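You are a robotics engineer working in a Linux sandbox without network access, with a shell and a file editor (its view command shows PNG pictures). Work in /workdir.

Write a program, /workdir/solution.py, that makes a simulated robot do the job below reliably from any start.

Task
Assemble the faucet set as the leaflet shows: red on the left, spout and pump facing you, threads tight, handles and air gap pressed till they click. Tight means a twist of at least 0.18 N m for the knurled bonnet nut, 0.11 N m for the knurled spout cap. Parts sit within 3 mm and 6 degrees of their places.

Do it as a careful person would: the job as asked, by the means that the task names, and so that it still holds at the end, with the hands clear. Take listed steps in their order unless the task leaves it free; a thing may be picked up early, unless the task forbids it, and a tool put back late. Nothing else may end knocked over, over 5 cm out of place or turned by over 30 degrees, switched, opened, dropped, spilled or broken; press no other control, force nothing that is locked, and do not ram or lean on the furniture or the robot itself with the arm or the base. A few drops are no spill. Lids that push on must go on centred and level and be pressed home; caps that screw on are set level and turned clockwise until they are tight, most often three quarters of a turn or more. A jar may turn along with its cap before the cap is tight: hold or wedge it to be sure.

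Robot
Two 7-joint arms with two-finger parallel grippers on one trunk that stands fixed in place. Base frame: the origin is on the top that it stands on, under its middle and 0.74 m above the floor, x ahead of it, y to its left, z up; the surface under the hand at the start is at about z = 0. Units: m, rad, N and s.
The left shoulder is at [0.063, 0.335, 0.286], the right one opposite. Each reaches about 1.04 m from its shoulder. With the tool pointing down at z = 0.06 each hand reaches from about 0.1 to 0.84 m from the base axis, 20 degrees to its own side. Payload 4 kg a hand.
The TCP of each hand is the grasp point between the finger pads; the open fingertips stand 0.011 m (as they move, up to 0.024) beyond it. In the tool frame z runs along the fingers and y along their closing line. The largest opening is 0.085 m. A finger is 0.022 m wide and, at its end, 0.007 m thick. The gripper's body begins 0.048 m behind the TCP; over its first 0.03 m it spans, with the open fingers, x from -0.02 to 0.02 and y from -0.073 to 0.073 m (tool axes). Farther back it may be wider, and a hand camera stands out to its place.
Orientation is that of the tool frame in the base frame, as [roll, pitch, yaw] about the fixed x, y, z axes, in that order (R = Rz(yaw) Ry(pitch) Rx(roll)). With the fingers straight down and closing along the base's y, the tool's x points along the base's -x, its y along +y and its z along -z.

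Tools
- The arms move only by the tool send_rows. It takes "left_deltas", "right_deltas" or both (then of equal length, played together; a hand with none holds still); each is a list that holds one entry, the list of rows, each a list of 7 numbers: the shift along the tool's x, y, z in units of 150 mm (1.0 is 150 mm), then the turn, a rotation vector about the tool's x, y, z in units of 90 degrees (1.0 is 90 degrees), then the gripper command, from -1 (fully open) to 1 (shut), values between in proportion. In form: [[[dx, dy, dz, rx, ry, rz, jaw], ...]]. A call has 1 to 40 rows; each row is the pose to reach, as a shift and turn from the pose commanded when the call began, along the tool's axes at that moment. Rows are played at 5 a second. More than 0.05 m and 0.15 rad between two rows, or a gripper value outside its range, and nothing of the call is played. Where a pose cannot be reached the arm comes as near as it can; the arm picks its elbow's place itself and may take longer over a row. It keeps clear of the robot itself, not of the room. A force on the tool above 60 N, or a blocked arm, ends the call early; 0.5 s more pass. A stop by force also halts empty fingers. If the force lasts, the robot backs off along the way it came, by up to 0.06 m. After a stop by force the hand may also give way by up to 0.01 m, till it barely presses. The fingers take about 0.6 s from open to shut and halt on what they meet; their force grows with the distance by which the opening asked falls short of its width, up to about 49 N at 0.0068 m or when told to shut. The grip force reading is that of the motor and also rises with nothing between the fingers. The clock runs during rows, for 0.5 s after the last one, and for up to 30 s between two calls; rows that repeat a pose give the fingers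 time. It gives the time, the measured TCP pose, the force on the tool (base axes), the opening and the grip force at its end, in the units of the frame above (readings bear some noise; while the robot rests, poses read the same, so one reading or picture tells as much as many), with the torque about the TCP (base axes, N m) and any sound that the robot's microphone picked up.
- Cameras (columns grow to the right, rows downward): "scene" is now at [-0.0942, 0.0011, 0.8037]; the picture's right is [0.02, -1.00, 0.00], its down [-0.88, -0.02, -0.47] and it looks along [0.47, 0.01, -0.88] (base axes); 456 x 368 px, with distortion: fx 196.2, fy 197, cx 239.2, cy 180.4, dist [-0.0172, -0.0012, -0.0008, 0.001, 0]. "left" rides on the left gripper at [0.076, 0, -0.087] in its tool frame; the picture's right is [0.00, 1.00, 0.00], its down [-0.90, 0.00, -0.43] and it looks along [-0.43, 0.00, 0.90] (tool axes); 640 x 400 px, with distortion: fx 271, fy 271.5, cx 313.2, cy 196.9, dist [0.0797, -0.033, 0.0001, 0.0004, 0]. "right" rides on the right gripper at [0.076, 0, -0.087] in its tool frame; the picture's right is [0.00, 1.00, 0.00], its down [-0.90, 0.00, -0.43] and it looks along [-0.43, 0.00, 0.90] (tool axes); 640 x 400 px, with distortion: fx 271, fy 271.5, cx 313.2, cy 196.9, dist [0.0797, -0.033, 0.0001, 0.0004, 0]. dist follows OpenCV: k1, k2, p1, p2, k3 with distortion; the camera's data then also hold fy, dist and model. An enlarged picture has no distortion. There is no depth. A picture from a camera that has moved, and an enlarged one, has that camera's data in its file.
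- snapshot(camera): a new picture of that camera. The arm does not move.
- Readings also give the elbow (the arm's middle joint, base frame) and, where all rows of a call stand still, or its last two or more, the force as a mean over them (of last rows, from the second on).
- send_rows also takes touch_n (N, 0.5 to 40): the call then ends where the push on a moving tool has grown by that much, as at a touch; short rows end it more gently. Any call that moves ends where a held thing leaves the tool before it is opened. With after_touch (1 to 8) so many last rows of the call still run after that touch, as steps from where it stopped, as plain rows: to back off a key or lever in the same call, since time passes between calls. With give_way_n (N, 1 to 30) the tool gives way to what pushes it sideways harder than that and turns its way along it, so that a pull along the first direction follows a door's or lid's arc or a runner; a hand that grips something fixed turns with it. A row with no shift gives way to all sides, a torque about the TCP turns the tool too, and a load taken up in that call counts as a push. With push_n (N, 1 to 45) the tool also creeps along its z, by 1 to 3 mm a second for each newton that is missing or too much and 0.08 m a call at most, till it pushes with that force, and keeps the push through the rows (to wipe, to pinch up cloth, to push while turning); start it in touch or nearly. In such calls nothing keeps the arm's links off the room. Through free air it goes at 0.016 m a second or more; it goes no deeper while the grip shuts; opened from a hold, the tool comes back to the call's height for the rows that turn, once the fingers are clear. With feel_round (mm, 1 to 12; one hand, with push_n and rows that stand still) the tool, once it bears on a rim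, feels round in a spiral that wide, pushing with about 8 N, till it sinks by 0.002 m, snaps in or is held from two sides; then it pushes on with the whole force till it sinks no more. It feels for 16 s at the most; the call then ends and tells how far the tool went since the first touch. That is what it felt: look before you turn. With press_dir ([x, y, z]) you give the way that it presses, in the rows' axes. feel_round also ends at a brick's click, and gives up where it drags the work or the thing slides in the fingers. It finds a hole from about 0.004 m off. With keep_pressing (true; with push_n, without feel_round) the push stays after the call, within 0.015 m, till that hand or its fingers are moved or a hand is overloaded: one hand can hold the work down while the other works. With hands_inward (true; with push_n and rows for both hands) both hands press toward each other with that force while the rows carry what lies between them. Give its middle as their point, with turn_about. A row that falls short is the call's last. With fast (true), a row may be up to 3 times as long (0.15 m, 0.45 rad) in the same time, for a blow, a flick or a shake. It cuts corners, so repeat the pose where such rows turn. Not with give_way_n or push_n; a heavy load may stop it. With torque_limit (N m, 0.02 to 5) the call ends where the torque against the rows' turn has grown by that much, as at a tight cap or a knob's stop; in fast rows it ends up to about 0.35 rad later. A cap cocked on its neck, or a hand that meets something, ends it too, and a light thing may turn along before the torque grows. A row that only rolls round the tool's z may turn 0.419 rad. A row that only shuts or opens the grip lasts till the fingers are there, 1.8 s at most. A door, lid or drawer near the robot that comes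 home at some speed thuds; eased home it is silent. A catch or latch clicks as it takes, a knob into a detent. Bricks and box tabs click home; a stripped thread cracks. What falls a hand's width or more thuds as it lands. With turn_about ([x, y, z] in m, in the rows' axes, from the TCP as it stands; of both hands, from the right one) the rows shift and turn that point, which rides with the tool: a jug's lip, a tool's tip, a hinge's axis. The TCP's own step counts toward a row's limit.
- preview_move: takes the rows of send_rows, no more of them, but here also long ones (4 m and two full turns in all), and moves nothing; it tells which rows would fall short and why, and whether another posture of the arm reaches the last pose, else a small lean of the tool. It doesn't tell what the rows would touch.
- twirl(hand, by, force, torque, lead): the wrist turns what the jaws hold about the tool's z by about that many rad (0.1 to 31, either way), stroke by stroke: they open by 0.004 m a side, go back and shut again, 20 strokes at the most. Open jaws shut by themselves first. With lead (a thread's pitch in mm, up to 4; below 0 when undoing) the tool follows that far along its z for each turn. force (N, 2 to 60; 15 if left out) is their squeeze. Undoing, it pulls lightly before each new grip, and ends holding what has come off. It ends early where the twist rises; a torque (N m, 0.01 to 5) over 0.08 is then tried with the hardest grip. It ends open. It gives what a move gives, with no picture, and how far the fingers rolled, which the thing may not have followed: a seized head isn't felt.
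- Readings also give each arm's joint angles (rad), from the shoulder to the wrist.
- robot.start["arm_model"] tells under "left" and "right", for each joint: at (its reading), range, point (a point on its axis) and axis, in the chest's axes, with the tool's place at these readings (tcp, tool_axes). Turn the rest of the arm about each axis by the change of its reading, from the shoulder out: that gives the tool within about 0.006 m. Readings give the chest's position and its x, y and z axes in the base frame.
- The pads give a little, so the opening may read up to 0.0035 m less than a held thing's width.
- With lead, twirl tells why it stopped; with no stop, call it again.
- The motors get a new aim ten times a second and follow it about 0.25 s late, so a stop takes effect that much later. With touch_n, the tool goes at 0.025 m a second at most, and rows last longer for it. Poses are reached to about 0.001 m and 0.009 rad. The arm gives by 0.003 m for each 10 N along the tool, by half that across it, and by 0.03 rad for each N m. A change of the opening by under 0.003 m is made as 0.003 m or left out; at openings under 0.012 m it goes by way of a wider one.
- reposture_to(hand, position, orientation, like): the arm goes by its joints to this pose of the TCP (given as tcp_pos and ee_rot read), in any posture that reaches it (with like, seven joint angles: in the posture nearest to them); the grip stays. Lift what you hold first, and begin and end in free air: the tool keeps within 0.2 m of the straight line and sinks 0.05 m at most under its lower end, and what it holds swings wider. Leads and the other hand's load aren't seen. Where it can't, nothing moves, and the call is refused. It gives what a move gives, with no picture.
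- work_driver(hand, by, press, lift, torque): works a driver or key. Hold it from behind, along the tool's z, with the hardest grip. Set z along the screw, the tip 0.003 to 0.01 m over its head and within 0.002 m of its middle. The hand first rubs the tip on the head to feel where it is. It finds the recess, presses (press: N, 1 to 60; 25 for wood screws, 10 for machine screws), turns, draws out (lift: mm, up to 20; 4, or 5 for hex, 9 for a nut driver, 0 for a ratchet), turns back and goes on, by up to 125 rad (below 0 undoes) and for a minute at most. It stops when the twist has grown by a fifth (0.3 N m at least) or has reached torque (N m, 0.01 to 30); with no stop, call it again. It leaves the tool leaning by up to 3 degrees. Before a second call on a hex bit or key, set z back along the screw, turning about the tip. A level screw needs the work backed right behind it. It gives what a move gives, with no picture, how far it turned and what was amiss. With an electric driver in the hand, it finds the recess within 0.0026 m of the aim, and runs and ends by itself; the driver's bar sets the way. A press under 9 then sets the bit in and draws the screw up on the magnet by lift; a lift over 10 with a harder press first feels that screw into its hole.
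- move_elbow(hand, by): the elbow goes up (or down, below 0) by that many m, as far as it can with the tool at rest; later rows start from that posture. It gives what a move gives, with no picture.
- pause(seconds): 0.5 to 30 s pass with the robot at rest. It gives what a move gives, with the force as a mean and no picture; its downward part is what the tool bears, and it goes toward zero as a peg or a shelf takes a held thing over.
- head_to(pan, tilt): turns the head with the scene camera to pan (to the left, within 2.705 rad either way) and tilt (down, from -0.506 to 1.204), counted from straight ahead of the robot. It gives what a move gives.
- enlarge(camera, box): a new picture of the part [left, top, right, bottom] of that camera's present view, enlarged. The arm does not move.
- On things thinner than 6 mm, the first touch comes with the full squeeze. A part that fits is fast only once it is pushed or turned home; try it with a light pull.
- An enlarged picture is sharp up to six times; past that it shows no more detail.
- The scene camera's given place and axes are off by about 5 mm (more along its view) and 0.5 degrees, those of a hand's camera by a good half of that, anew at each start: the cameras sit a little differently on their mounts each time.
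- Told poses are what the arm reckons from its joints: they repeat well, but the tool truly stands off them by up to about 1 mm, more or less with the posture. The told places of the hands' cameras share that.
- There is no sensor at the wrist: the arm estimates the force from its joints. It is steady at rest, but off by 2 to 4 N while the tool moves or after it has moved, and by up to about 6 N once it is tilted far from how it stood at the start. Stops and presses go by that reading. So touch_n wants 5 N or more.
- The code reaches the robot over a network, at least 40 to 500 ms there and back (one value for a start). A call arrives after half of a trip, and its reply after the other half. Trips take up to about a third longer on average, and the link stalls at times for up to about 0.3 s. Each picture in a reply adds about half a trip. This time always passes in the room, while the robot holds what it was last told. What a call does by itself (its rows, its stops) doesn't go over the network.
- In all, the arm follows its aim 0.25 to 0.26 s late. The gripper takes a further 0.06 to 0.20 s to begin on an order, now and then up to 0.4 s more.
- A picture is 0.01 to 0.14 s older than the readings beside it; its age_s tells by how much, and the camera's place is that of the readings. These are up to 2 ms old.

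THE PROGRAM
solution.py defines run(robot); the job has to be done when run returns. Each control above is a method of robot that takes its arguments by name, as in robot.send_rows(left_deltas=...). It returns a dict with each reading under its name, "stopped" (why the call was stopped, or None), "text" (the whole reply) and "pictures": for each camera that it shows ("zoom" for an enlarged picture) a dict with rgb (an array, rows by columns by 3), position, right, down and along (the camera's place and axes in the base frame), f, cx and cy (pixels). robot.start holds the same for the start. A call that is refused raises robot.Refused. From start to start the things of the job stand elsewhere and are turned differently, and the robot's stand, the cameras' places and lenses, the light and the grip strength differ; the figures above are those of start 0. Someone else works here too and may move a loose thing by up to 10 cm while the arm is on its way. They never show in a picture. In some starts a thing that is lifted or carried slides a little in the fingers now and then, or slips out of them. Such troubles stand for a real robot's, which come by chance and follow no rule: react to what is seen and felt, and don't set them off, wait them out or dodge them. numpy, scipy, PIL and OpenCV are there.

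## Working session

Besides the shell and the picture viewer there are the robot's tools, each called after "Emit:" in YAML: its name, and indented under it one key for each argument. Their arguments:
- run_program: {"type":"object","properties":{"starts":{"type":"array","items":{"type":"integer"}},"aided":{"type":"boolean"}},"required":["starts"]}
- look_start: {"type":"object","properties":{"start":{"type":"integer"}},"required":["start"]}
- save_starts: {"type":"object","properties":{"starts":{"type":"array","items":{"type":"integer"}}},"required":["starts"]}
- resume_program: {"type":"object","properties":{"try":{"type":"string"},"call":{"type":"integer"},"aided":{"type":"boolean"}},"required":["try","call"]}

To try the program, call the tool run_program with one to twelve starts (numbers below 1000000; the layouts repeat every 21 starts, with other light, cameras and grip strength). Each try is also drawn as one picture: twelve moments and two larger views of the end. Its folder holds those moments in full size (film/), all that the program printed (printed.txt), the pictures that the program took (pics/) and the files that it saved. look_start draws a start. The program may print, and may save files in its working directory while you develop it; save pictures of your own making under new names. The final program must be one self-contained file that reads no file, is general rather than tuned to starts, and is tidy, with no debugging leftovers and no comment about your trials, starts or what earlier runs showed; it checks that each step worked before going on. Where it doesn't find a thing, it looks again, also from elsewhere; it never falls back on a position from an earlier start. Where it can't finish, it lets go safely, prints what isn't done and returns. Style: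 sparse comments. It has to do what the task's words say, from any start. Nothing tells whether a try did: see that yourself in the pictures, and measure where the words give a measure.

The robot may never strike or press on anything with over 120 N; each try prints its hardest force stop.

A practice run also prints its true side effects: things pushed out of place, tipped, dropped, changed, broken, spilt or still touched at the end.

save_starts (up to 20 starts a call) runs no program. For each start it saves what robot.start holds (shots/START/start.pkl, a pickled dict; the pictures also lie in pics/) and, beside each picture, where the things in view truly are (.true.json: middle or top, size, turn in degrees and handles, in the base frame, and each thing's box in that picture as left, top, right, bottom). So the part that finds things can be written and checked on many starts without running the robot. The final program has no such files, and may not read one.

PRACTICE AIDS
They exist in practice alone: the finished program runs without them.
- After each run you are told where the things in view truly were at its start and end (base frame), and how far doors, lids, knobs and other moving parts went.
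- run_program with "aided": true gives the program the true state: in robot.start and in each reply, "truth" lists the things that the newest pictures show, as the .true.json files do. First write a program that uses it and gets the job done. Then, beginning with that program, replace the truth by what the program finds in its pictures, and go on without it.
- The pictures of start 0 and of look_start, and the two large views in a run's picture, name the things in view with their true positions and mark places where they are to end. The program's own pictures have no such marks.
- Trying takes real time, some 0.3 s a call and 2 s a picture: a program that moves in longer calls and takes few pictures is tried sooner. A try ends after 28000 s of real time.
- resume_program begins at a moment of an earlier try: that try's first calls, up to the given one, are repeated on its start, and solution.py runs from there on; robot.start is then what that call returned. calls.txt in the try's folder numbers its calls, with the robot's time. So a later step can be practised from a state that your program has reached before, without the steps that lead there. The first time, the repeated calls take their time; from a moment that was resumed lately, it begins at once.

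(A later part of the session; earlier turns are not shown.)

```bash
cd /workdir && cat src/60_worker.py
```

```text
# ---------------------------------------------------------------- moving and looking

def swivel(view, part, frame):
    """By how much the part is turned about its own axis from where it is thought to be."""
    trials = [(part.pose @ turn(EZ, yaw * DEG), spreads(2, 2, 1.5, 0.7, 0.7, 7)) for yaw in (0, 18, -18, 38, -38)]
    seen = match(view, part.shape, trials, frame)
    if part.order == 1 and seen.merit < 0.88:
        # The deck's speckle can pass for a thin nozzle.
        others = [match(view, part.shape, [(seen.pose @ turn(EZ, yaw * DEG), spreads(0.7, 0.7, 0.7, 0.3, 0.3, 4))], frame)
                  for yaw in range(-176, 180, 8)]
        seen = max(others, key=lambda other: other.weight)
    return yaw_of(inv(part.pose) @ seen.pose)


class Worker:
    """Moves the hands over the bench and keeps its picture of the bench up to date."""

    def __init__(self, robot):
        self.cell = Cell(robot)
        self.arms = self.cell.arms
        self.bench = Bench(self.arms)
        self.active = None
        self.posts = []     # the survey's stations: arm, tool pose, posture, and views with the points that they show

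    def lifted(self, arm, arcs):
        """The arcs, lifted over whatever stands in their way; first those that keep low and off the robot's columns."""
        relief, options = self.bench.relief(arm.load, columns=False), []
        hand = np.vstack([hand_points(arm.width), hand_points(arm.opening)])
        load = apply(arm.held, arm.load.shape.hull()) if arm.load else np.zeros((0, 3))
        for arc in arcs:
            lifts = [max(relief.sunk(apply(T, np.vstack([hand, load])), 0.024) + 0.02, 0) for T in arc]
            route = [shift(z=lift) @ T for lift, T in zip(ndimage.maximum_filter1d(lifts, 3), arc)]
            brushes = sum(self.bench.body.sunk(apply(T, hand), 0.024) > 0 for T in route)
            strikes = sum(self.bench.body.sunk(apply(T, load), 0.008) > 0 for T in route)
            options.append((max(*lifts, 0.15) + 0.03 * brushes + strikes, route))
        return [route for _, route in sorted(options, key=lambda option: option[0])]

    def routes(self, arm, T, q):
        """Ways to T along arcs of the joints."""
        half = (arm.joints + q) / 2
        middle = arm.links.forward(half)[0]
        vias = [arm.links.inverse(pose((0.42, y, 0.33), R), half, 1.0)[0] for y in (middle[1, 3] / 2, 0.25 * arm.side)
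                for R in (middle[:3, :3], downward(yaw_of(middle))[:3, :3])]
        arcs = [[arm.links.forward(a + (b - a) * t)[0] for a, b in zip(postures, postures[1:])
                 for t in np.linspace(0, 1, int(np.abs(b - a).max() / 0.08) + 2)]
                for postures in [(arm.joints, q)] + [(arm.joints, via, q) for via in vias if via is not None]]
        return [route + [T] for route in self.lifted(arm, [[arm.aim, *arc[1:-1], T] for arc in arcs])]

    def escapes(self, arm):
        """Short ways out of a corner, towards open space."""
        way = (0.42, 0.2 * arm.side, 0.42) - arm.aim[:3, 3]
        out = unit((arm.aim[:3, 3] - arm.links.shoulder) * [1, 1, 0])
        steps = [way * (0.45, 0.45, 0.8), 0.1 * out + 0.03 * EZ, 0.1 * EX + 0.03 * EZ, 0.1 * unit(way * [1, 1, 0]), 0.08 * EZ]
        return self.lifted(arm, [[pose(step * t) @ arm.aim for t in np.linspace(0, 1, 6)] for step in steps])

    def travel(self, arm, T, q, opening=OPEN):
        def move(*poses, step=0.045):
            arrived = arm.line(*poses, step=step)
            if self.cell.reading['stopped']:
                raise Trouble('the arm met something on its way')
            return arrived

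        if self.active not in (None, arm):
            self.park(self.active)
        self.active = arm
        move(*self.lifted(arm, [[arm.aim]])[0], step=0.03)
        if not arm.load:
            arm.opening = opening
        for _ in range(4):
            route = next(filter(arm.reaches, self.routes(arm, T, q)), None)
            if route and move(*route):
                break
            move(*next(filter(arm.reaches, self.escapes(arm)), [arm.aim]))
        else:
            if not (arm.jump(at_height(T, max(T[2, 3], 0.4)), q) and move(T)):
                self.bench.misses.append((arm, T))
                raise Trouble('the arm did not get there')
        if np.abs(arm.joints - q).max() > 0.8:
            arm.jump(T, q)

    def park(self, arm):
        T = shift(0.2, 0.62 * arm.side, 0.42) @ downward(0.6 * arm.side)
        self.active = arm
        self.travel(arm, T, arm.links.inverse(T, arm.joints)[0])
        self.active = None

    def look(self, arm, points, *ignored):
        """A view of the points, knowing what hides them: the robot, its load and other things."""
        picture = self.cell.photograph(arm.name, arm.pose @ arm.camera, points)
        view = View(picture, arm.pose @ arm.camera, self.cell.wood[arm.name])
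        if arm.load:
            arm.load.pose = arm.pose @ arm.held
        view.robot = view.depths([(finger_shape(arm.width), arm.pose), (limb_shape(600), pose()),
                                  *self.arms[0].limbs, *self.arms[1].limbs])
        things, k = view.depths(self.bench.things(*ignored)), 2 * int(0.003 * view.f / view.project(points)[1].mean()) + 1
        view.front = np.min([view.robot, things, cv2.erode(things, np.ones((k, k), np.uint8)) + 0.01], axis=0)
        return view

    def overlook(self, point, height, arms=None, yaws=range(-180, 180, 30), slants=()):
        """Brings a camera to a new place over the point, or onto one of some priced lines of sight; gives its arm."""
        relief, least, best = self.bench.relief(), np.inf, None
        for arm in arms or self.arms:
            inward, other = unit((arm.links.shoulder - point) * [1, 1, 0]), arm.links.shoulder[:2] * [1, -1]
            leans = slants or [(lean / 10, turn(np.cross(EZ, inward), lean * DEG)) for lean in (0, 10, 20, 30)]
            for (price, lean), yaw, more in itertools.product(leans, yaws, (0, 0.08)):
                T = pose(point) @ lean @ shift(z=height + more) @ downward(yaw * DEG, -13 * DEG) @ pose(-arm.camera[:3, 3])
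                q, strain = arm.links.inverse(T, arm.joints) if price < least else (None, 0)
                if q is None:
                    continue
                cost = price + strain + 60 * more + 0.1 * np.abs(q - arm.joints).sum() + (arm is not self.active)
                cost += 9 * (near(T, arm.pose, 0.06, 1.0) + self.bench.missed(arm, T))
                hand = apply(T, hand_points(OPEN))
                if (cost < least and relief.sunk(hand, 0.024) < -0.02 and not relief.meets_forearm(arm, q)
                        and np.linalg.norm(hand[:, :2] - other, axis=1).min() > 0.09):
                    least, best = cost, (arm, T, q)
        if best is None:
            raise Trouble('no camera gets there')
        self.travel(*best)
        return best[0]

    def peer(self, points, without=None):
        """Brings a camera to a new place from which the points are in plain sight; gives its arm."""
        relief, middle, far, slants = self.bench.relief(without), points.mean(0), 0.28, []
        cameras = np.array([apply(arm.pose, arm.camera[:3, 3]) for arm in self.arms])
        for slant in [pose()] + [turn(axis, angle * DEG) for angle in (15, 30, 45, 58) for axis in circle(1, 0.52)]:
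            eye = middle + far * slant[:3, 2]
            stale = np.linalg.norm(cameras - eye, axis=1).min() < 0.09
            slants.append((25 * relief.hides(points, eye) + 5 * lean_of(slant) + 4 * stale, slant))
        return self.overlook(middle, far, slants=sorted(slants, key=lambda option: option[0]))

    def fit_deck(self, view, T, depth):
        """The deck's pose near T, and how well the valve body bears it out; its own speckle suits nearly any pose."""
        bench = self.bench
        for far, angle in ((5, 2.5), (2, 1), (0.7, 0.3)):
            T = fit(view, [(bench.valve, T), (bench.deck, T)], spreads(far, far, depth, 0.05, 0.05, angle), T) @ T
        return Match(view, bench.valve, T, 0)

    def find_deck(self):
        """Finds the deck roughly, with the head's camera."""
        for pan in (0.0, 0.45, -0.45):
            self.cell.call('head_to', pan=pan, tilt=1.05)
            eye = eye_of(self.cell.call('snapshot', camera='scene')['pictures']['scene'])
            middle = eye[:3, 3] - eye[:3, 2] * eye[2, 3] / eye[2, 2]
            picture = self.cell.photograph('scene', eye, box_around(middle, (0.21, 0.42, 0)))
            view = View(picture, eye_of(picture), self.cell.wood['scene'])
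            spotted = Plan(view, middle, (0.25, 0.4)).search(self.bench.valve, pose(), np.arange(-44, 45, 2) * DEG, 4)
            fits = [self.fit_deck(view, T, 2) for _, T in spotted]
            seen = max(fits, key=lambda seen: seen.edge * seen.colour, default=None)
            if seen and seen.edge * seen.colour > 0.4 and seen.share > 0.9:
                self.bench.pose = shift(*seen.pose[:2, 3]) @ turn(EZ, yaw_of(seen.pose))
                return
        raise Trouble('the deck is not to be seen')

    def find_mount(self, arm):
        """Finds how the camera sits on the hand, from the edges of the open pads."""
        for x in (-0.15, -0.12, 0.1):
            self.overlook(apply(self.bench.pose, (x, 0.3 * arm.side, 0)), 0.42, [arm])
            view = self.look(arm, apply(arm.pose, box_around((0, 0, 0), (0.012, OPEN / 2 + 0.015, 0.02))))
            view.front, tool, pads = view.depths([]), arm.pose, pad_shape(arm.width)
            frame, spread = pose(tool[:3, 3], view.eye[:3, :3]), spreads(2, 2, 3, 0.25, 0.25, 0.25)
            starts = [pose(depth * MM * view.eye[:3, 2]) @ tool for depth in (0, -4, 4)]
            seen = [fit(view, [(pads, T)], spread, frame, rounds=(1, 0.4, 0.15, 0, 0)) @ T for T in starts]
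            scores = [agreement(view, [(pads, T)], 0) for T in seen]
            if max(scores) > 0.6:
                arm.camera = inv(seen[np.argmax(scores)]) @ view.eye
                return
        raise Trouble('the hand camera does not show its fingers')

    def sight_deck(self, arm):
        """The deck's x, y and yaw, as the arm's camera sees them from opposite sides."""
        bench = self.bench
        for yaw in (0, 180):
            self.overlook(apply(bench.pose, (0, 0, 0.1)), 0.3, [arm], range(yaw - 45, yaw + 46, 15))
            view = self.look(arm, apply(bench.pose, box_around((0, 0, 0.11), (0.05, 0.21, 0.03))))
            view.front = view.robot
            seen = self.fit_deck(view, bench.pose, 0.3)
            if seen.edge > 0.63:
                yield *seen.pose[:2, 3], yaw_of(seen.pose)

    def guesses(self, view, parts, fallen=False):
        """Poses of the parts in the view, each with its merit."""
        bench, plan, found = self.bench, Plan(view, *view.footprint()), []
        levels = LEVELS if fallen and view.pixels(apply(bench.pose, bench.deck.hull(0.02)))[2].any() else LEVELS[:1]
        lies = [(part, level, shift(z=level) @ part.resting(rest)) for part in parts
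                for rest in part.rests[:None if fallen else part.usual] for level in levels]
        stands = [(part, None, shift(*-part.holder[:2, 3]) @ part.holder) for part in parts if part.holder is not None]
        for part, level, T in lies + stands:
            for score, guess in plan.search(part.shape, T, part.yaws(T), 3):
                points = apply(guess, part.shape.hull())
                if not (near(guess, bench.pose @ part.holder, 0.03, np.inf) if level is None
                        else level in bench.levels(points.mean(0))):
                    continue
                seen = match(view, part.shape, [(guess, spreads(3, 3, 0.5, 0.3, 0.3, 4))], rounds=(1, 0))
                if seen.plausible(0.42) and seen.share > 0.15:
                    doubt = 0.2 * bench.amid_clutter(points) + 0.1 * bool(level)
                    found.append((seen.likeness * (score * seen.colour * seen.share) ** 0.3 - doubt, part, seen.pose, view))
        return found

    def identify(self, guesses, least=0.36):
        """Gives each part the best pose that no other explains better."""
        guesses = [(merit - 0.2 * part.refutals(T), part, T, view) for merit, part, T, view in guesses]
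        for merit, part, T, view in sorted(guesses, key=lambda guess: -guess[0]):
            if part.pose is None and merit > least:
                points, others = apply(T, part.shape.hull(0.006)), [p for p in self.bench.parts if p.pose is not None]
                covered = view.depths([(p.shape, p.pose) for p in others if not p.fitted])[view.pixels(points)[0]] < 8
                if covered.mean() < 0.6 and all((cKDTree(p.points(0.006)).query(points)[0] < 0.008).mean() < 0.25
                                                for p in others):
                    self.bench.locate(part, T)

    def survey(self):
        bench, decks, self.posts = self.bench, [], []
        self.find_deck()
        for arm in self.arms:
            self.find_mount(arm)
            decks += self.sight_deck(arm)
            if decks:
                x, y, yaw = np.mean(decks, axis=0)
                bench.pose = shift(x, y) @ turn(EZ, yaw)
            for y in (0.15 * arm.side, 0.43 * arm.side):
                self.overlook(apply(bench.pose, (0.02, y, 0)), 0.47, [arm], [90 * arm.side + d for d in (0, -10, 10)])
                boxes = [apply(bench.pose, box_around((x, y, 0), (0.25, 0.17, 0))) for x in (-0.1, 0.16)]
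                self.posts.append((arm, arm.aim, arm.joints, [(self.look(arm, box), box) for box in boxes]))
        if not decks:
            raise Trouble('the valve body is not where it seemed to be')
        views = [view for *_, sights in self.posts for view, _ in sights]
        self.identify([guess for view in views for guess in self.guesses(view, bench.parts)])
        for view in views:
            bench.note(view)
            parts = view.depths([(p.shape, p.pose) for p in bench.parts if p.pose is not None])
            view.tones[cv2.erode(parts, np.ones((7, 7), np.uint8)) < 8] = 9
            view.colours = None

    def revisits(self, parts, around):
        """Guesses from the survey's stations, the nearest first; fallen parts count only where something has changed."""
        for arm, T, q, sights in sorted(self.posts, key=lambda post: abs(post[3][0][1][:, 1].mean() - around[1])):
            self.travel(arm, T, q)
            found = []
            for earlier, box in sights:
                view = self.look(arm, box)
                found += self.guesses(view, parts)
                view.keep_new(earlier)
                found += self.guesses(view, parts, True)
            yield found

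    def scans(self, parts, around):
        """Guesses from all over the bench and in under the deck, the likeliest places first."""
        bench = self.bench
        spots = [(x, y, 0) for x in (-0.22, 0.04, 0.28) for y in (-0.45, -0.15, 0.15, 0.45)]
        spots += [(x, y, 0.01) for x in (-0.035, 0.035) for y in (-0.2, -0.08, 0.04, 0.18)]
        for spot in sorted(apply(bench.pose, spots), key=lambda spot: np.linalg.norm(spot - around) if around is not None
                           else bench.bare[cells(box_around(spot, (0.08, 0.1, 0)))].mean() + bench.under(spot)):
            with contextlib.suppress(Trouble):
                hidden = bench.under(spot)
                arm = self.peer(spot + 0.02 * circle(1, 0.5)) if hidden else self.overlook(spot, 0.44)
                view = self.look(arm, box_around(spot, np.array([1, 1, 0]) * (0.09 if hidden else 0.18)))
                yield self.guesses(view, parts, True)
                bench.note(view)

    def examine(self, part, least=0.0):
        """Tells whether one of two close looks bears the part out."""
        with contextlib.suppress(Trouble):
            return any(self.confirm(self.peer(part.points(0.008), part), part, least) for _ in range(2))
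        return False

    def look_into(self, part, guesses, least):
        """Examines the best guesses one by one; tells whether the part was among them."""
        for _ in range(6):
            self.identify(guesses, least)
            if part.pose is None or self.examine(part, 4.6 - part.searches):
                break
            part.lose(refute=True)
        return part.pose is not None

    def seek(self, part):
        """Looks for the part, however it lies; doubtful finds wait for the end of a round."""
        part.lose()
        around, parts = part.last, [p for p in self.bench.parts if p.pose is None and (p is part or p.last is None)]
        for search in [self.revisits] * (around is not None) + [self.scans]:
            found = []
            for guesses in search(parts, around):
                found += guesses
                if self.look_into(part, found, 0.62):
                    return
            if self.look_into(part, found, 0.3):
                return
        part.last, part.refuted, part.searches = around, (), part.searches + 1
        raise Trouble(f'the {part.name} is nowhere to be seen')

    def tumbles(self, view, part, spread):
        """Fits of the part in each way that it can lie, where the view shows its middle."""
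        eye, middle, level = view.eye[:3, 3], part.middle, self.bench.level(part)
        if part.order == 1:
            yield match(view, part.shape, [(part.settled(part.pose @ turn(EZ, np.pi), level), spread)])
        for rest in part.rests:
            T = shift(z=level) @ part.resting(rest)
            over = eye + (middle - eye) * (eye - apply(T, part.shape.hull().mean(0)))[2] / (eye - middle)[2]
            yaws = part.yaws(T)
            for yaw in yaws[::len(yaws) // 14 + 1]:
                yield match(view, part.shape, [(shift(*over[:2]) @ turn(EZ, yaw) @ T, spread)])

    def confirm(self, arm, part, least=0.0):
        """Looks closely at the part where it was last seen; tells whether it is there, with at least that weight."""
        bench, close = self.bench, spreads(3, 3, 0.3, 0.3, 0.3, 3)
        view = self.look(arm, box_around(part.points(0.01), 0.02 if part.handled else 0.008), part)
        flat = part.settled(part.pose, bench.level(part))
        trials = [(flat, close)] * int(near(flat, part.pose, 0.008, 10 * DEG))
        trials += [(part.pose, close), (part.pose, spreads(4, 4, 2, 5, 5, 5))]
        seen = match(view, part.shape, trials + [(part.pose, spreads(8, 8, 5, 12, 12, 12))] * part.handled)
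        if part.order == 2 and seen.edge < 0.75:
            # A long plate also fits fairly well when it is off along its length.
            slid = [part.settled(seen.pose, bench.level(part)) @ shift(x * MM) for x in range(-105, 106, 15)]
            seen = match(view, part.shape, [(seen.pose, close)] + [(T, spreads(5, 5, 0.3, 0.3, 0.3, 3)) for T in slid])
        # A fallen part may lie in another way, or lean on something.
        for spread, margin in [(spreads(4, 4, 0.3, 0.3, 0.3, 10), 0.2), (spreads(6, 6, 4, 12, 12, 12), 1)] * part.handled:
            other = match(view, part.shape, [(max(self.tumbles(view, part, spread), key=lambda seen: seen.weight).pose, close)])
            seen = other if other.weight > seen.weight + margin and other.plausible() else seen
            if seen.edge > 0.7:
                break
        for twin in [p for p in bench.parts if p.plain and part.plain and p is not part and not p.fitted]:
            other = match(view, twin.shape, [(at_height(seen.pose, 0), spreads(5, 5, 0.5, 0.3, 0.3, 3))])
            if other.plausible(max(seen.edge + 0.1, 0.6)):
                bench.locate(twin, other.pose)
                return False
        if there := seen.plausible(0.5) and seen.weight > max(least, 4.2 if part.plain else 2.5) * np.sqrt(seen.share):
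            bench.locate(part, seen.pose)
            flat = part.settled(part.pose, level := bench.level(part))
            if part.points()[:, 2].min() < level - 0.001 and near(flat, part.pose, 0.004, 4 * DEG):
                bench.locate(part, flat)
        return there

    def spot(self, arm, part):
        """Looks at the part and its surroundings, and for it if it has gone; tells whether it is in view."""
        if self.confirm(arm, part):
            self.bench.note(self.look(arm, box_around(part.points(0.02), (0.11, 0.11, 0)), part))
            return True
        if not (part.handled and self.examine(part)):
            part.lose(refute=True)
            self.seek(part)
        return False

    def sight_leaning(self, part):
        """The part's pose if it stands in its socket and the two lean in their hole, else None."""
        place, socket = self.bench.place(part), part.socket
        mouth, both = at_height(place, LEVELS[1])[:3, 3], part.shape.joined(socket.shape, (socket.place[1] - part.place[1]) * MM)
        view = self.look(self.overlook(mouth, 0.27), box_around(mouth + EZ * 0.035, (0.07, 0.07, 0.035)), part, socket)
        leans = [pose()] + [about(mouth, turn(axis, 28 * DEG)) @ shift(z=0.015) for axis in circle(1, 0.7)]
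        starts = [lean @ place @ turn(EZ, yaw * DEG) for lean in leans for yaw in range(0, 360, 30)]
        seen = max((match(view, both, [(T, spreads(5, 5, 5, 8, 8, 10))]) for T in starts), key=lambda seen: seen.weight)
        seen = match(view, part.shape, [(seen.pose, spreads(2, 2, 2, 3, 3, 3))]) if seen.weight > 4 else seen
        return seen.pose if seen.plausible(0.55) and seen.weight > 4 else None

    def sight_load(self, arm):
        """Measures how the part sits in the fingers."""
        def look(T):
            points = apply(inv(tool) @ T, part.shape.hull(0.008))
            return self.look(arm, apply(tool, box_around(points[np.abs(points[:, 0]) < 0.08], 0.008)), part)

        def fills_grip(T):
            x, y, z = apply(inv(tool) @ T, part.shape.hull(0.0015)).T
            gripped = y[(np.abs(x) < 0.011) & (z < tip_reach(arm.width) - 0.002)]
            return len(gripped) and abs(np.ptp(gripped) - arm.width) < 0.004

        part, tool, fresh = arm.load, arm.pose, arm.shown is None
        frame, spread = tool @ shift(z=0.008), spreads(1.5, 0.5, 2, 0.5, 3, 0.5)
        before = arm.held if fresh else arm.shown
        start = tool @ before
        trials = [(start, spreads(1.5, 0.7, 1.5, 0.4, 1, 0.7) if fresh else spread / 30), (start, spread)]
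        trials += [(frame @ turn(EY, tilt * DEG) @ inv(frame) @ start, 2.5 * spread) for tilt in (0, 15, -15, 35, -35)]
        slid = [shift(z=-down * MM) @ start for down in (10, 18, 26)]
        slid += [tool @ shift(way * far * MM) @ before for far in range(14, 100, 14) for way in (1, -1)]
        trials += [(T, 2.5 * spread) for T in slid if fills_grip(T)]
        seen = match(look(tool @ arm.held), part.shape, trials, frame, 0.08)
        if seen.share < 0.15:
            return
        changed = fresh or seen.trial > 0
        if seen.trial > 1:
            seen = match(look(seen.pose), part.shape, [(seen.pose, spread)], frame)
            changed = seen.weight > 3
        if seen.edge < 0.4 or seen.colour < 0.1:
            raise Trouble('it cannot be made out in the fingers')
        if changed:
            # The camera judges distance poorly, so a change along its line of sight counts for less.
            arm.shown, grasp = inv(tool) @ seen.pose, EZ * 0.008
            ray, moved = unit(grasp - arm.camera[:3, 3]), (apply(arm.shown @ inv(before), grasp) - grasp) / MM
            doubt = np.diag([1.5, 0.3, 0.5] if fresh else [2, 1, 2]) + np.outer(*[np.cross(ray, np.cross(moved, ray))] * 2)
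            noise = 0.04 * np.eye(3) + (3 if fresh else 1) * np.outer(ray, ray)
            unheeded = noise @ np.linalg.solve(doubt + noise, moved)
            unheeded = unit(unheeded) * min(np.linalg.norm(unheeded), 3) * MM
            arm.held = pose((arm.held - before)[:3, 3] - unheeded) @ arm.shown
        part.pose = tool @ arm.held

    def sight_place(self, arm, part, error=pose(), doubt=1.5):
        """By how much the part's place, as the camera sees it from here, is off its reckoned pose."""
        bench = self.bench
        centre = bench.place(part)[:3, 3] + EZ * part.entry * MM / 2
        view = self.look(arm, box_around(centre, (0.035, 0.035, 0.015 + part.entry * MM / 2)))
        firm = [p for p in bench.parts if p.fitted and p is not part and p.order not in (1, 2)]
        view.front = np.minimum(view.robot, view.depths([(p.shape, p.pose) for p in bench.parts
                                                         if p not in firm and p.pose is not None]))
        things = [(bench.valve, bench.pose), (bench.deck, bench.pose)] + [(p.shape, p.pose) for p in firm]
        found = fit(view, [(shape, error @ T) for shape, T in things],
                    spreads(doubt, doubt, 0.2, 0.02, 0.02, 0.1), pose(centre)) @ error
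        return found if agreement(view, [(shape, found @ T) for shape, T in things]) > 0.4 else error
```

```bash
cd /workdir && sed -n 335,365p runs/050_start212/log.txt | cut -c1-260; sed -n 925,940p runs/050_start212/calls.txt | cut -c1-300; cat src/40_arm.py
```

```text
882 t1995 peer right slant 47 at [-35.6  40.1  10. ]
898 t2028 peer left slant 45 at [ 34.6 -79.7  10. ]
    > 904 preview_move peer g right hand would fall short: row 20, 21, 22, 23 (row 20: the arm would meet the robot's body; short by 0.018 m and 0.96 rad; another posture of the arm reaches the last p
    > 905 preview_move peer g right hand would fall short: row 22, 23, 24, 25 (row 22: the arm would meet the robot's body; short by 0.016 m and 0.925 rad; another posture of the arm reaches the last 
    > 906 preview_move peer g right hand would fall short: row 31, 32, 33, 34, 35, 36, 37 (row 31: the arm would meet the robot's body; short by 0.028 m and 0.541 rad; another posture of the arm reach
    > 907 preview_move peer g right hand would fall short: row 26, 27, 28, 29, 30, 31, 32, 33, 34 (row 26: the arm would meet the robot's body; short by 0.004 m and 0.052 rad; another posture of the a
    > 908 preview_move peer g right hand would fall short: row 30, 31, 32, 33, 34, 35, 36, 37, 38 (row 30: the arm would meet the robot's body; short by 0.007 m and 0.052 rad; another posture of the a
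    > 911 preview_move peer g right hand would fall short: row 20, 21, 22, 23 (row 20: the arm would meet the robot's body; short by 0.049 m and 1.082 rad; another posture of the arm reaches the last 
    > 912 preview_move peer g right hand would fall short: row 19, 20, 21, 22 (row 19: the arm would meet the robot's body; short by 0.039 m and 0.855 rad; another posture of the arm reaches the last 
    > 913 preview_move peer g right hand would fall short: row 29, 30, 31, 32, 33, 34, 35, 36, 37, 38, 39 (row 29: the arm would meet the robot's body; short by 0.05 m and 0.297 rad; another posture o
    > 914 preview_move peer g right hand would fall short: row 25, 26, 27, 28, 29 (row 25: the arm would meet the robot's body; short by 0.016 m and 0.733 rad; another posture of the arm reaches the l
    > 915 preview_move peer g right hand would fall short: row 30, 31, 32, 33, 34 (row 30: the arm would meet the robot's body; short by 0.015 m and 1.082 rad; another posture of the arm reaches the l
    > 918 preview_move peer g right hand would fall short: row 21, 22, 23, 24 (row 21: the arm would meet the robot's body; short by 0.029 m and 0.611 rad; another posture of the arm reaches the last 
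    > 919 preview_move peer g right hand would fall short: row 26, 27, 28, 29, 30 (row 26: the arm would meet the robot's body; short by 0.014 m and 0.471 rad; another posture of the arm reaches the l
    > 920 preview_move peer g right hand would fall short: row 22, 23, 24, 25, 26 (row 22: the arm would meet the robot's body; short by 0.034 m and 0.716 rad; another posture of the arm reaches the l
    > 921 preview_move peer g right hand would fall short: row 32, 33, 34, 35, 36 (row 32: the arm would meet the robot's body; short by 0.015 m and 1.082 rad; another posture of the arm reaches the l
    > 922 preview_move peer g right hand would fall short: row 16, 17, 18, 19, 20, 21, 22 (row 16: the arm would meet the robot's body; short by 0.023 m and 0.349 rad; another posture of the arm reach
    > 925 preview_move peer g right hand would fall short: row 22, 23, 24, 25 (row 22: the arm would meet the robot's body; short by 0.031 m and 0.611 rad; another posture of the arm reaches the last 
    > 926 preview_move peer g right hand would fall short: row 27, 28, 29, 30, 31 (row 27: the arm would meet the robot's body; short by 0.015 m and 0.576 rad; another posture of the arm reaches the l
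    > 927 preview_move peer g right hand would fall short: row 23, 24, 25, 26, 27 (row 23: the arm would meet the robot's body; short by 0.034 m and 0.716 rad; another posture of the arm reaches the l
    > 928 preview_move peer g right hand would fall short: row 33, 34, 35, 36, 37 (row 33: the arm would meet the robot's body; short by 0.015 m and 1.082 rad; another posture of the arm reaches the l
    > 929 preview_move peer g right hand would fall short: row 16, 17, 18, 19, 20, 21, 22, 23 (row 16: the arm would meet the robot's body; short by 0.005 m and 0.087 rad; another posture of the arm r
    > 932 reposture_to jump travel 
    > 934 reposture_to jump travel stopped (right hand): the force on the tool passed its limit at 143 N (the readings are from after the stop); the commanded pose is now the measured one
934 t2075 peer right slant 38 at [-35.4 -79.9  10. ]
    > 939 reposture_to jump travel 
939 t2100 peer right slant 45 at [  39.8 -149.7    0. ]
947 t2112 peer right slant 45 at [  34.9 -199.7   10. ]
951 t2116 peer right slant 45 at [ -35.1 -199.9   10. ]
UNSEEN 968 air gap cap [(array([-294., -167.,   17.]), 90)]
GAVEUP 969 air gap cap [(array([-294., -167.,   17.]), 90)]
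925 2048.1 s preview_move
926 2048.1 s preview_move
927 2048.2 s preview_move
928 2048.4 s preview_move
929 2050.2 s send_rows
930 2061.2 s reposture_to
931 2064.1 s send_rows
932 2074.7 s reposture_to
933 2074.7 s enlarge
934 2077.6 s send_rows
935 2078.0 s preview_move
936 2087.2 s send_rows
937 2100.2 s reposture_to
938 2100.3 s enlarge
939 2101.8 s send_rows
940 2102.1 s preview_move
# ---------------------------------------------------------------- arms

OPEN = 0.085


def spin(axis, angles):
    return Rotation.from_rotvec(np.multiply.outer(angles, axis)).as_matrix()


def zyz(R):
    """Both sets of z-y-z angles of each rotation."""
    a = np.stack([np.arctan2(R[:, 1, 2], R[:, 0, 2]), np.arccos(np.clip(R[:, 2, 2], -1, 1)),
                  np.arctan2(R[:, 2, 1], -R[:, 2, 0])], -1)
    return a, wrap(a * [1, -1, 1] + [np.pi, 0, np.pi])


class Linkage:
    """The arm as a ball joint, a hinge and a ball joint."""
    SWIVELS = np.linspace(-1.2, 1.2, 13) + 0.01

    def __init__(self, model, chest):
        T, points, axes = pose(), [], []
        for point, axis, at in zip(model['point'], model['axis'], model['at']):
            points.append(apply(T, point))
            axes.append(T[:3, :3] @ axis)
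            T = T @ about(point, turn(axis, -at))
        self.signs = np.sign(np.sum(axes, 1))
        self.shoulder = np.array([*points[0][:2], points[1][2]]) + chest
        self.lengths = np.diff([points[1][2], points[3][2], points[5][2], apply(T, model['tcp'])[2]])
        self.flange = T[:3, :3] @ np.transpose(model['tool_axes'])
        self.low, self.high = np.transpose(model['range'])

    def forward(self, q):
        """The tool's pose, and the places of shoulder, elbow and wrist."""
        R, points = np.eye(3), [self.shoulder]
        for i, angle in enumerate(q * self.signs):
            R = R @ turn(EY if i % 2 else EZ, angle)[:3, :3]
            if i % 2:
                points.append(points[-1] + R[:, 2] * self.lengths[i // 2])
        return pose(points[3], R @ self.flange), np.array(points[:3])

    def inverse(self, T, near=None, pull=0.1):
        """The easiest posture for a pose and its strain, or None."""
        upper, fore, hand = self.lengths
        reach = T[:3, 3] - hand * T[:3, 2] - self.shoulder
        d = np.linalg.norm(reach)
        bend = np.arccos(np.clip((d * d - upper ** 2 - fore ** 2) / (2 * upper * fore), -1, 1))
        if not 0.3 < bend < self.high[3] - 0.06:
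            return None, np.inf
        u = reach / d
        up = unit(EZ - u[2] * u)
        along = (d * d + upper ** 2 - fore ** 2) / (2 * d)
        out = np.outer(np.cos(self.SWIVELS), up) + np.outer(np.sin(self.SWIVELS), np.cross(u, up))
        z = (along * u + np.sqrt(upper ** 2 - along ** 2) * out) / upper
        y = np.cross(out, u)
        arm = np.stack([np.cross(y, z), y, z], -1)
        wrist = zyz((arm @ turn(EY, bend)[:3, :3]).transpose(0, 2, 1) @ T[:3, :3] @ self.flange.T)[0]
        q = np.vstack([np.column_stack([s, np.full(len(s), bend), wrist]) for s in zyz(arm)]) * self.signs
        room = np.minimum(q - self.low, self.high - q)
        strain = 4 * (np.maximum(0.5 - room, 0) ** 2).sum(1) + np.tile(self.SWIVELS ** 2, 2)
        strain += 0.1 * q[:, 2] ** 2 + 4 * np.maximum(0.5 - q[:, 5], 0) ** 2
        forearm = self.shoulder + np.linspace(upper * z, np.tile(reach, (len(z), 1)), 5)
        for column, clear in (((0, 0), 0.125), (self.shoulder[:2] * [1, -1], 0.17)):
            strain += 300 * np.tile(np.maximum(clear - np.linalg.norm(forearm[..., :2] - column, axis=2).min(0), 0), 2)
        strain[np.delete(room, 3, 1).min(1) < 0.08] = np.inf
        best = np.argmin(strain if near is None else strain + pull * ((q - near) ** 2).sum(1))
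        return (q[best], strain[best]) if np.isfinite(strain[best]) else (None, np.inf)


class Arm:
    def __init__(self, cell, name):
        start = cell.robot.start
        self.cell, self.name, self.side = cell, name, 1 if name == 'left' else -1
        self.links = Linkage(start['arm_model'][name], np.array(start['chest position']))
        self.aim, self.opening = self.pose, OPEN
        self.camera = inv(self.pose) @ eye_of(start['pictures'][name])
        self.load = None        # the part in the fingers
        self.held = pose()      # its pose in the tool's frame
        self.shown = None       # that pose as the camera last showed it

    def read(self, key):
        return np.array(self.cell.reading[f'{self.name}_{key}'])

    @property
    def pose(self):
        return pose(self.read('tcp_pos'), Rotation.from_euler('xyz', self.read('ee_rot')).as_matrix())

    @property
    def joints(self):
        return self.read('joint angles')

    @property
    def width(self):
        return float(self.read('grip_width'))

    @property
    def force(self):
        return self.read('wrist_force')

    @property
    def limbs(self):
        """Its column, upper arm and forearm as shapes at their poses."""
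        joints = np.vstack([self.links.shoulder * [1, 1, 0], self.links.forward(self.joints)[1]])
        return [(limb_shape(round(np.linalg.norm(b - a) / MM)), pointing(a / MM, b - a))
                for a, b in zip(joints, joints[1:])]

    def call(self, name, aim=None, **arguments):
        """Makes a call that moves the arm; tells whether it ran to its end."""
        reply = self.cell.call(name, **arguments)
        short = reply['stopped'] or 'out of reach' in reply['text']
        self.aim = self.pose if short or aim is None else aim
        if self.load and ('left the tool' in reply['text'] or self.width < 0.003):
            raise Lost('it slipped out of the fingers')
        return not short

    def rows(self, poses):
        """The poses as rows, with rotation vectors that run on smoothly past half a turn."""
        jaw, rows, last = float(np.clip(1 - 2 * self.opening / OPEN, -1, 1)), [], np.zeros(3)
        for D in [inv(self.aim) @ T for T in poses]:
            r = rotvec(D)
            last = min(r, r - 2 * np.pi * unit(r), key=lambda r: np.linalg.norm(r - last))
            rows.append([*map(float, D[:3, 3] / 0.15), *map(float, last / (np.pi / 2)), jaw])
        return {self.name + '_deltas': [rows]}

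    def reaches(self, poses):
        """Whether the way is in reach, but for a joint that begins at its end."""
        text = self.cell.call('preview_move', **self.rows(poses[::-1][::len(poses) // 40 + 1][::-1]))['text']
        return bool(re.search(r'every row is in reach|short: row 1(, 2)? \(row 1: joint', text))

    def play(self, poses, **options):
        for i in range(0, len(poses), 40):
            some = poses[i:i + 40]
            if not self.call('send_rows', None if 'push_n' in options else some[-1], **self.rows(some), **options):
                return False
        return True

    def line(self, *goals, step=0.04, swing=0.14, **options):
        poses, here = [], self.aim
        for goal in goals:
            far, angle = gap(here, goal)
            count = max(1, int(np.ceil(max(far / step, angle / swing))))
            poses += [blend(here, goal, (i + 1) / count) for i in range(count)]
            here = goal
        return self.play(poses, **options)

    def go(self, *goals, **options):
        if not self.line(*goals, **options):
            raise Trouble('the hand could not get there')

    def feel(self, *goals, step=0.004, force=9):
        """Moves slowly through the goals; tells whether it got there without a touch."""
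        return self.line(*goals, step=step, swing=0.03, touch_n=force)

    def push(self, force, rows=10, **options):
        self.play([self.aim] * rows, push_n=force, press_dir=(-self.aim[2, :3]).tolist(), **options)

    def jaws(self, opening):
        self.opening = opening
        self.play([self.aim])
        return self.width

    def jump(self, T, q):
        return self.call('reposture_to', T, hand=self.name, position=T[:3, 3].tolist(), like=q.tolist(),
                         orientation=Rotation.from_matrix(T[:3, :3]).as_euler('xyz').tolist())


class Cell:
    """The robot with its latest readings and its cameras."""

    def __init__(self, robot):
        self.robot, self.reading, self.clicked = robot, dict(robot.start), False
        self.arms = [Arm(self, 'left'), Arm(self, 'right')]
        self.lenses = robot.start['pictures']
        self.wood = {name: bench_tone(picture) for name, picture in self.lenses.items()}

    def call(self, name, **arguments):
        try:
            reply = getattr(self.robot, name)(**arguments)
        except self.robot.Refused as refusal:
            reply = {'stopped': 'refused', 'text': str(refusal)}
        self.reading.update(reply)
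        self.clicked |= 'snap' in reply['text']
        return reply

    def photograph(self, camera, eye, points):
        """An enlarged picture of the points, as far as the camera at eye has them in its field."""
        lens = self.lenses[camera]
        size = np.array(lens['rgb'].shape[1::-1])
        p = apply(inv(eye), points)
        uv = np.clip((lens['cx'], lens['cy']) + lens['f'] * p[:, :2] / np.maximum(p[:, 2:], 0.02), 0, size)
        half = size / 2 * np.clip(((np.ptp(uv, axis=0) + 12) / size).max(), 0.2, 1)
        middle = np.clip((uv.min(0) + uv.max(0)) / 2, half, size - half)
        box = np.round([*(middle - half), *(middle + half)]).astype(int).tolist()
        return self.call('enlarge', camera=camera, box=box)['pictures']['zoom']
```

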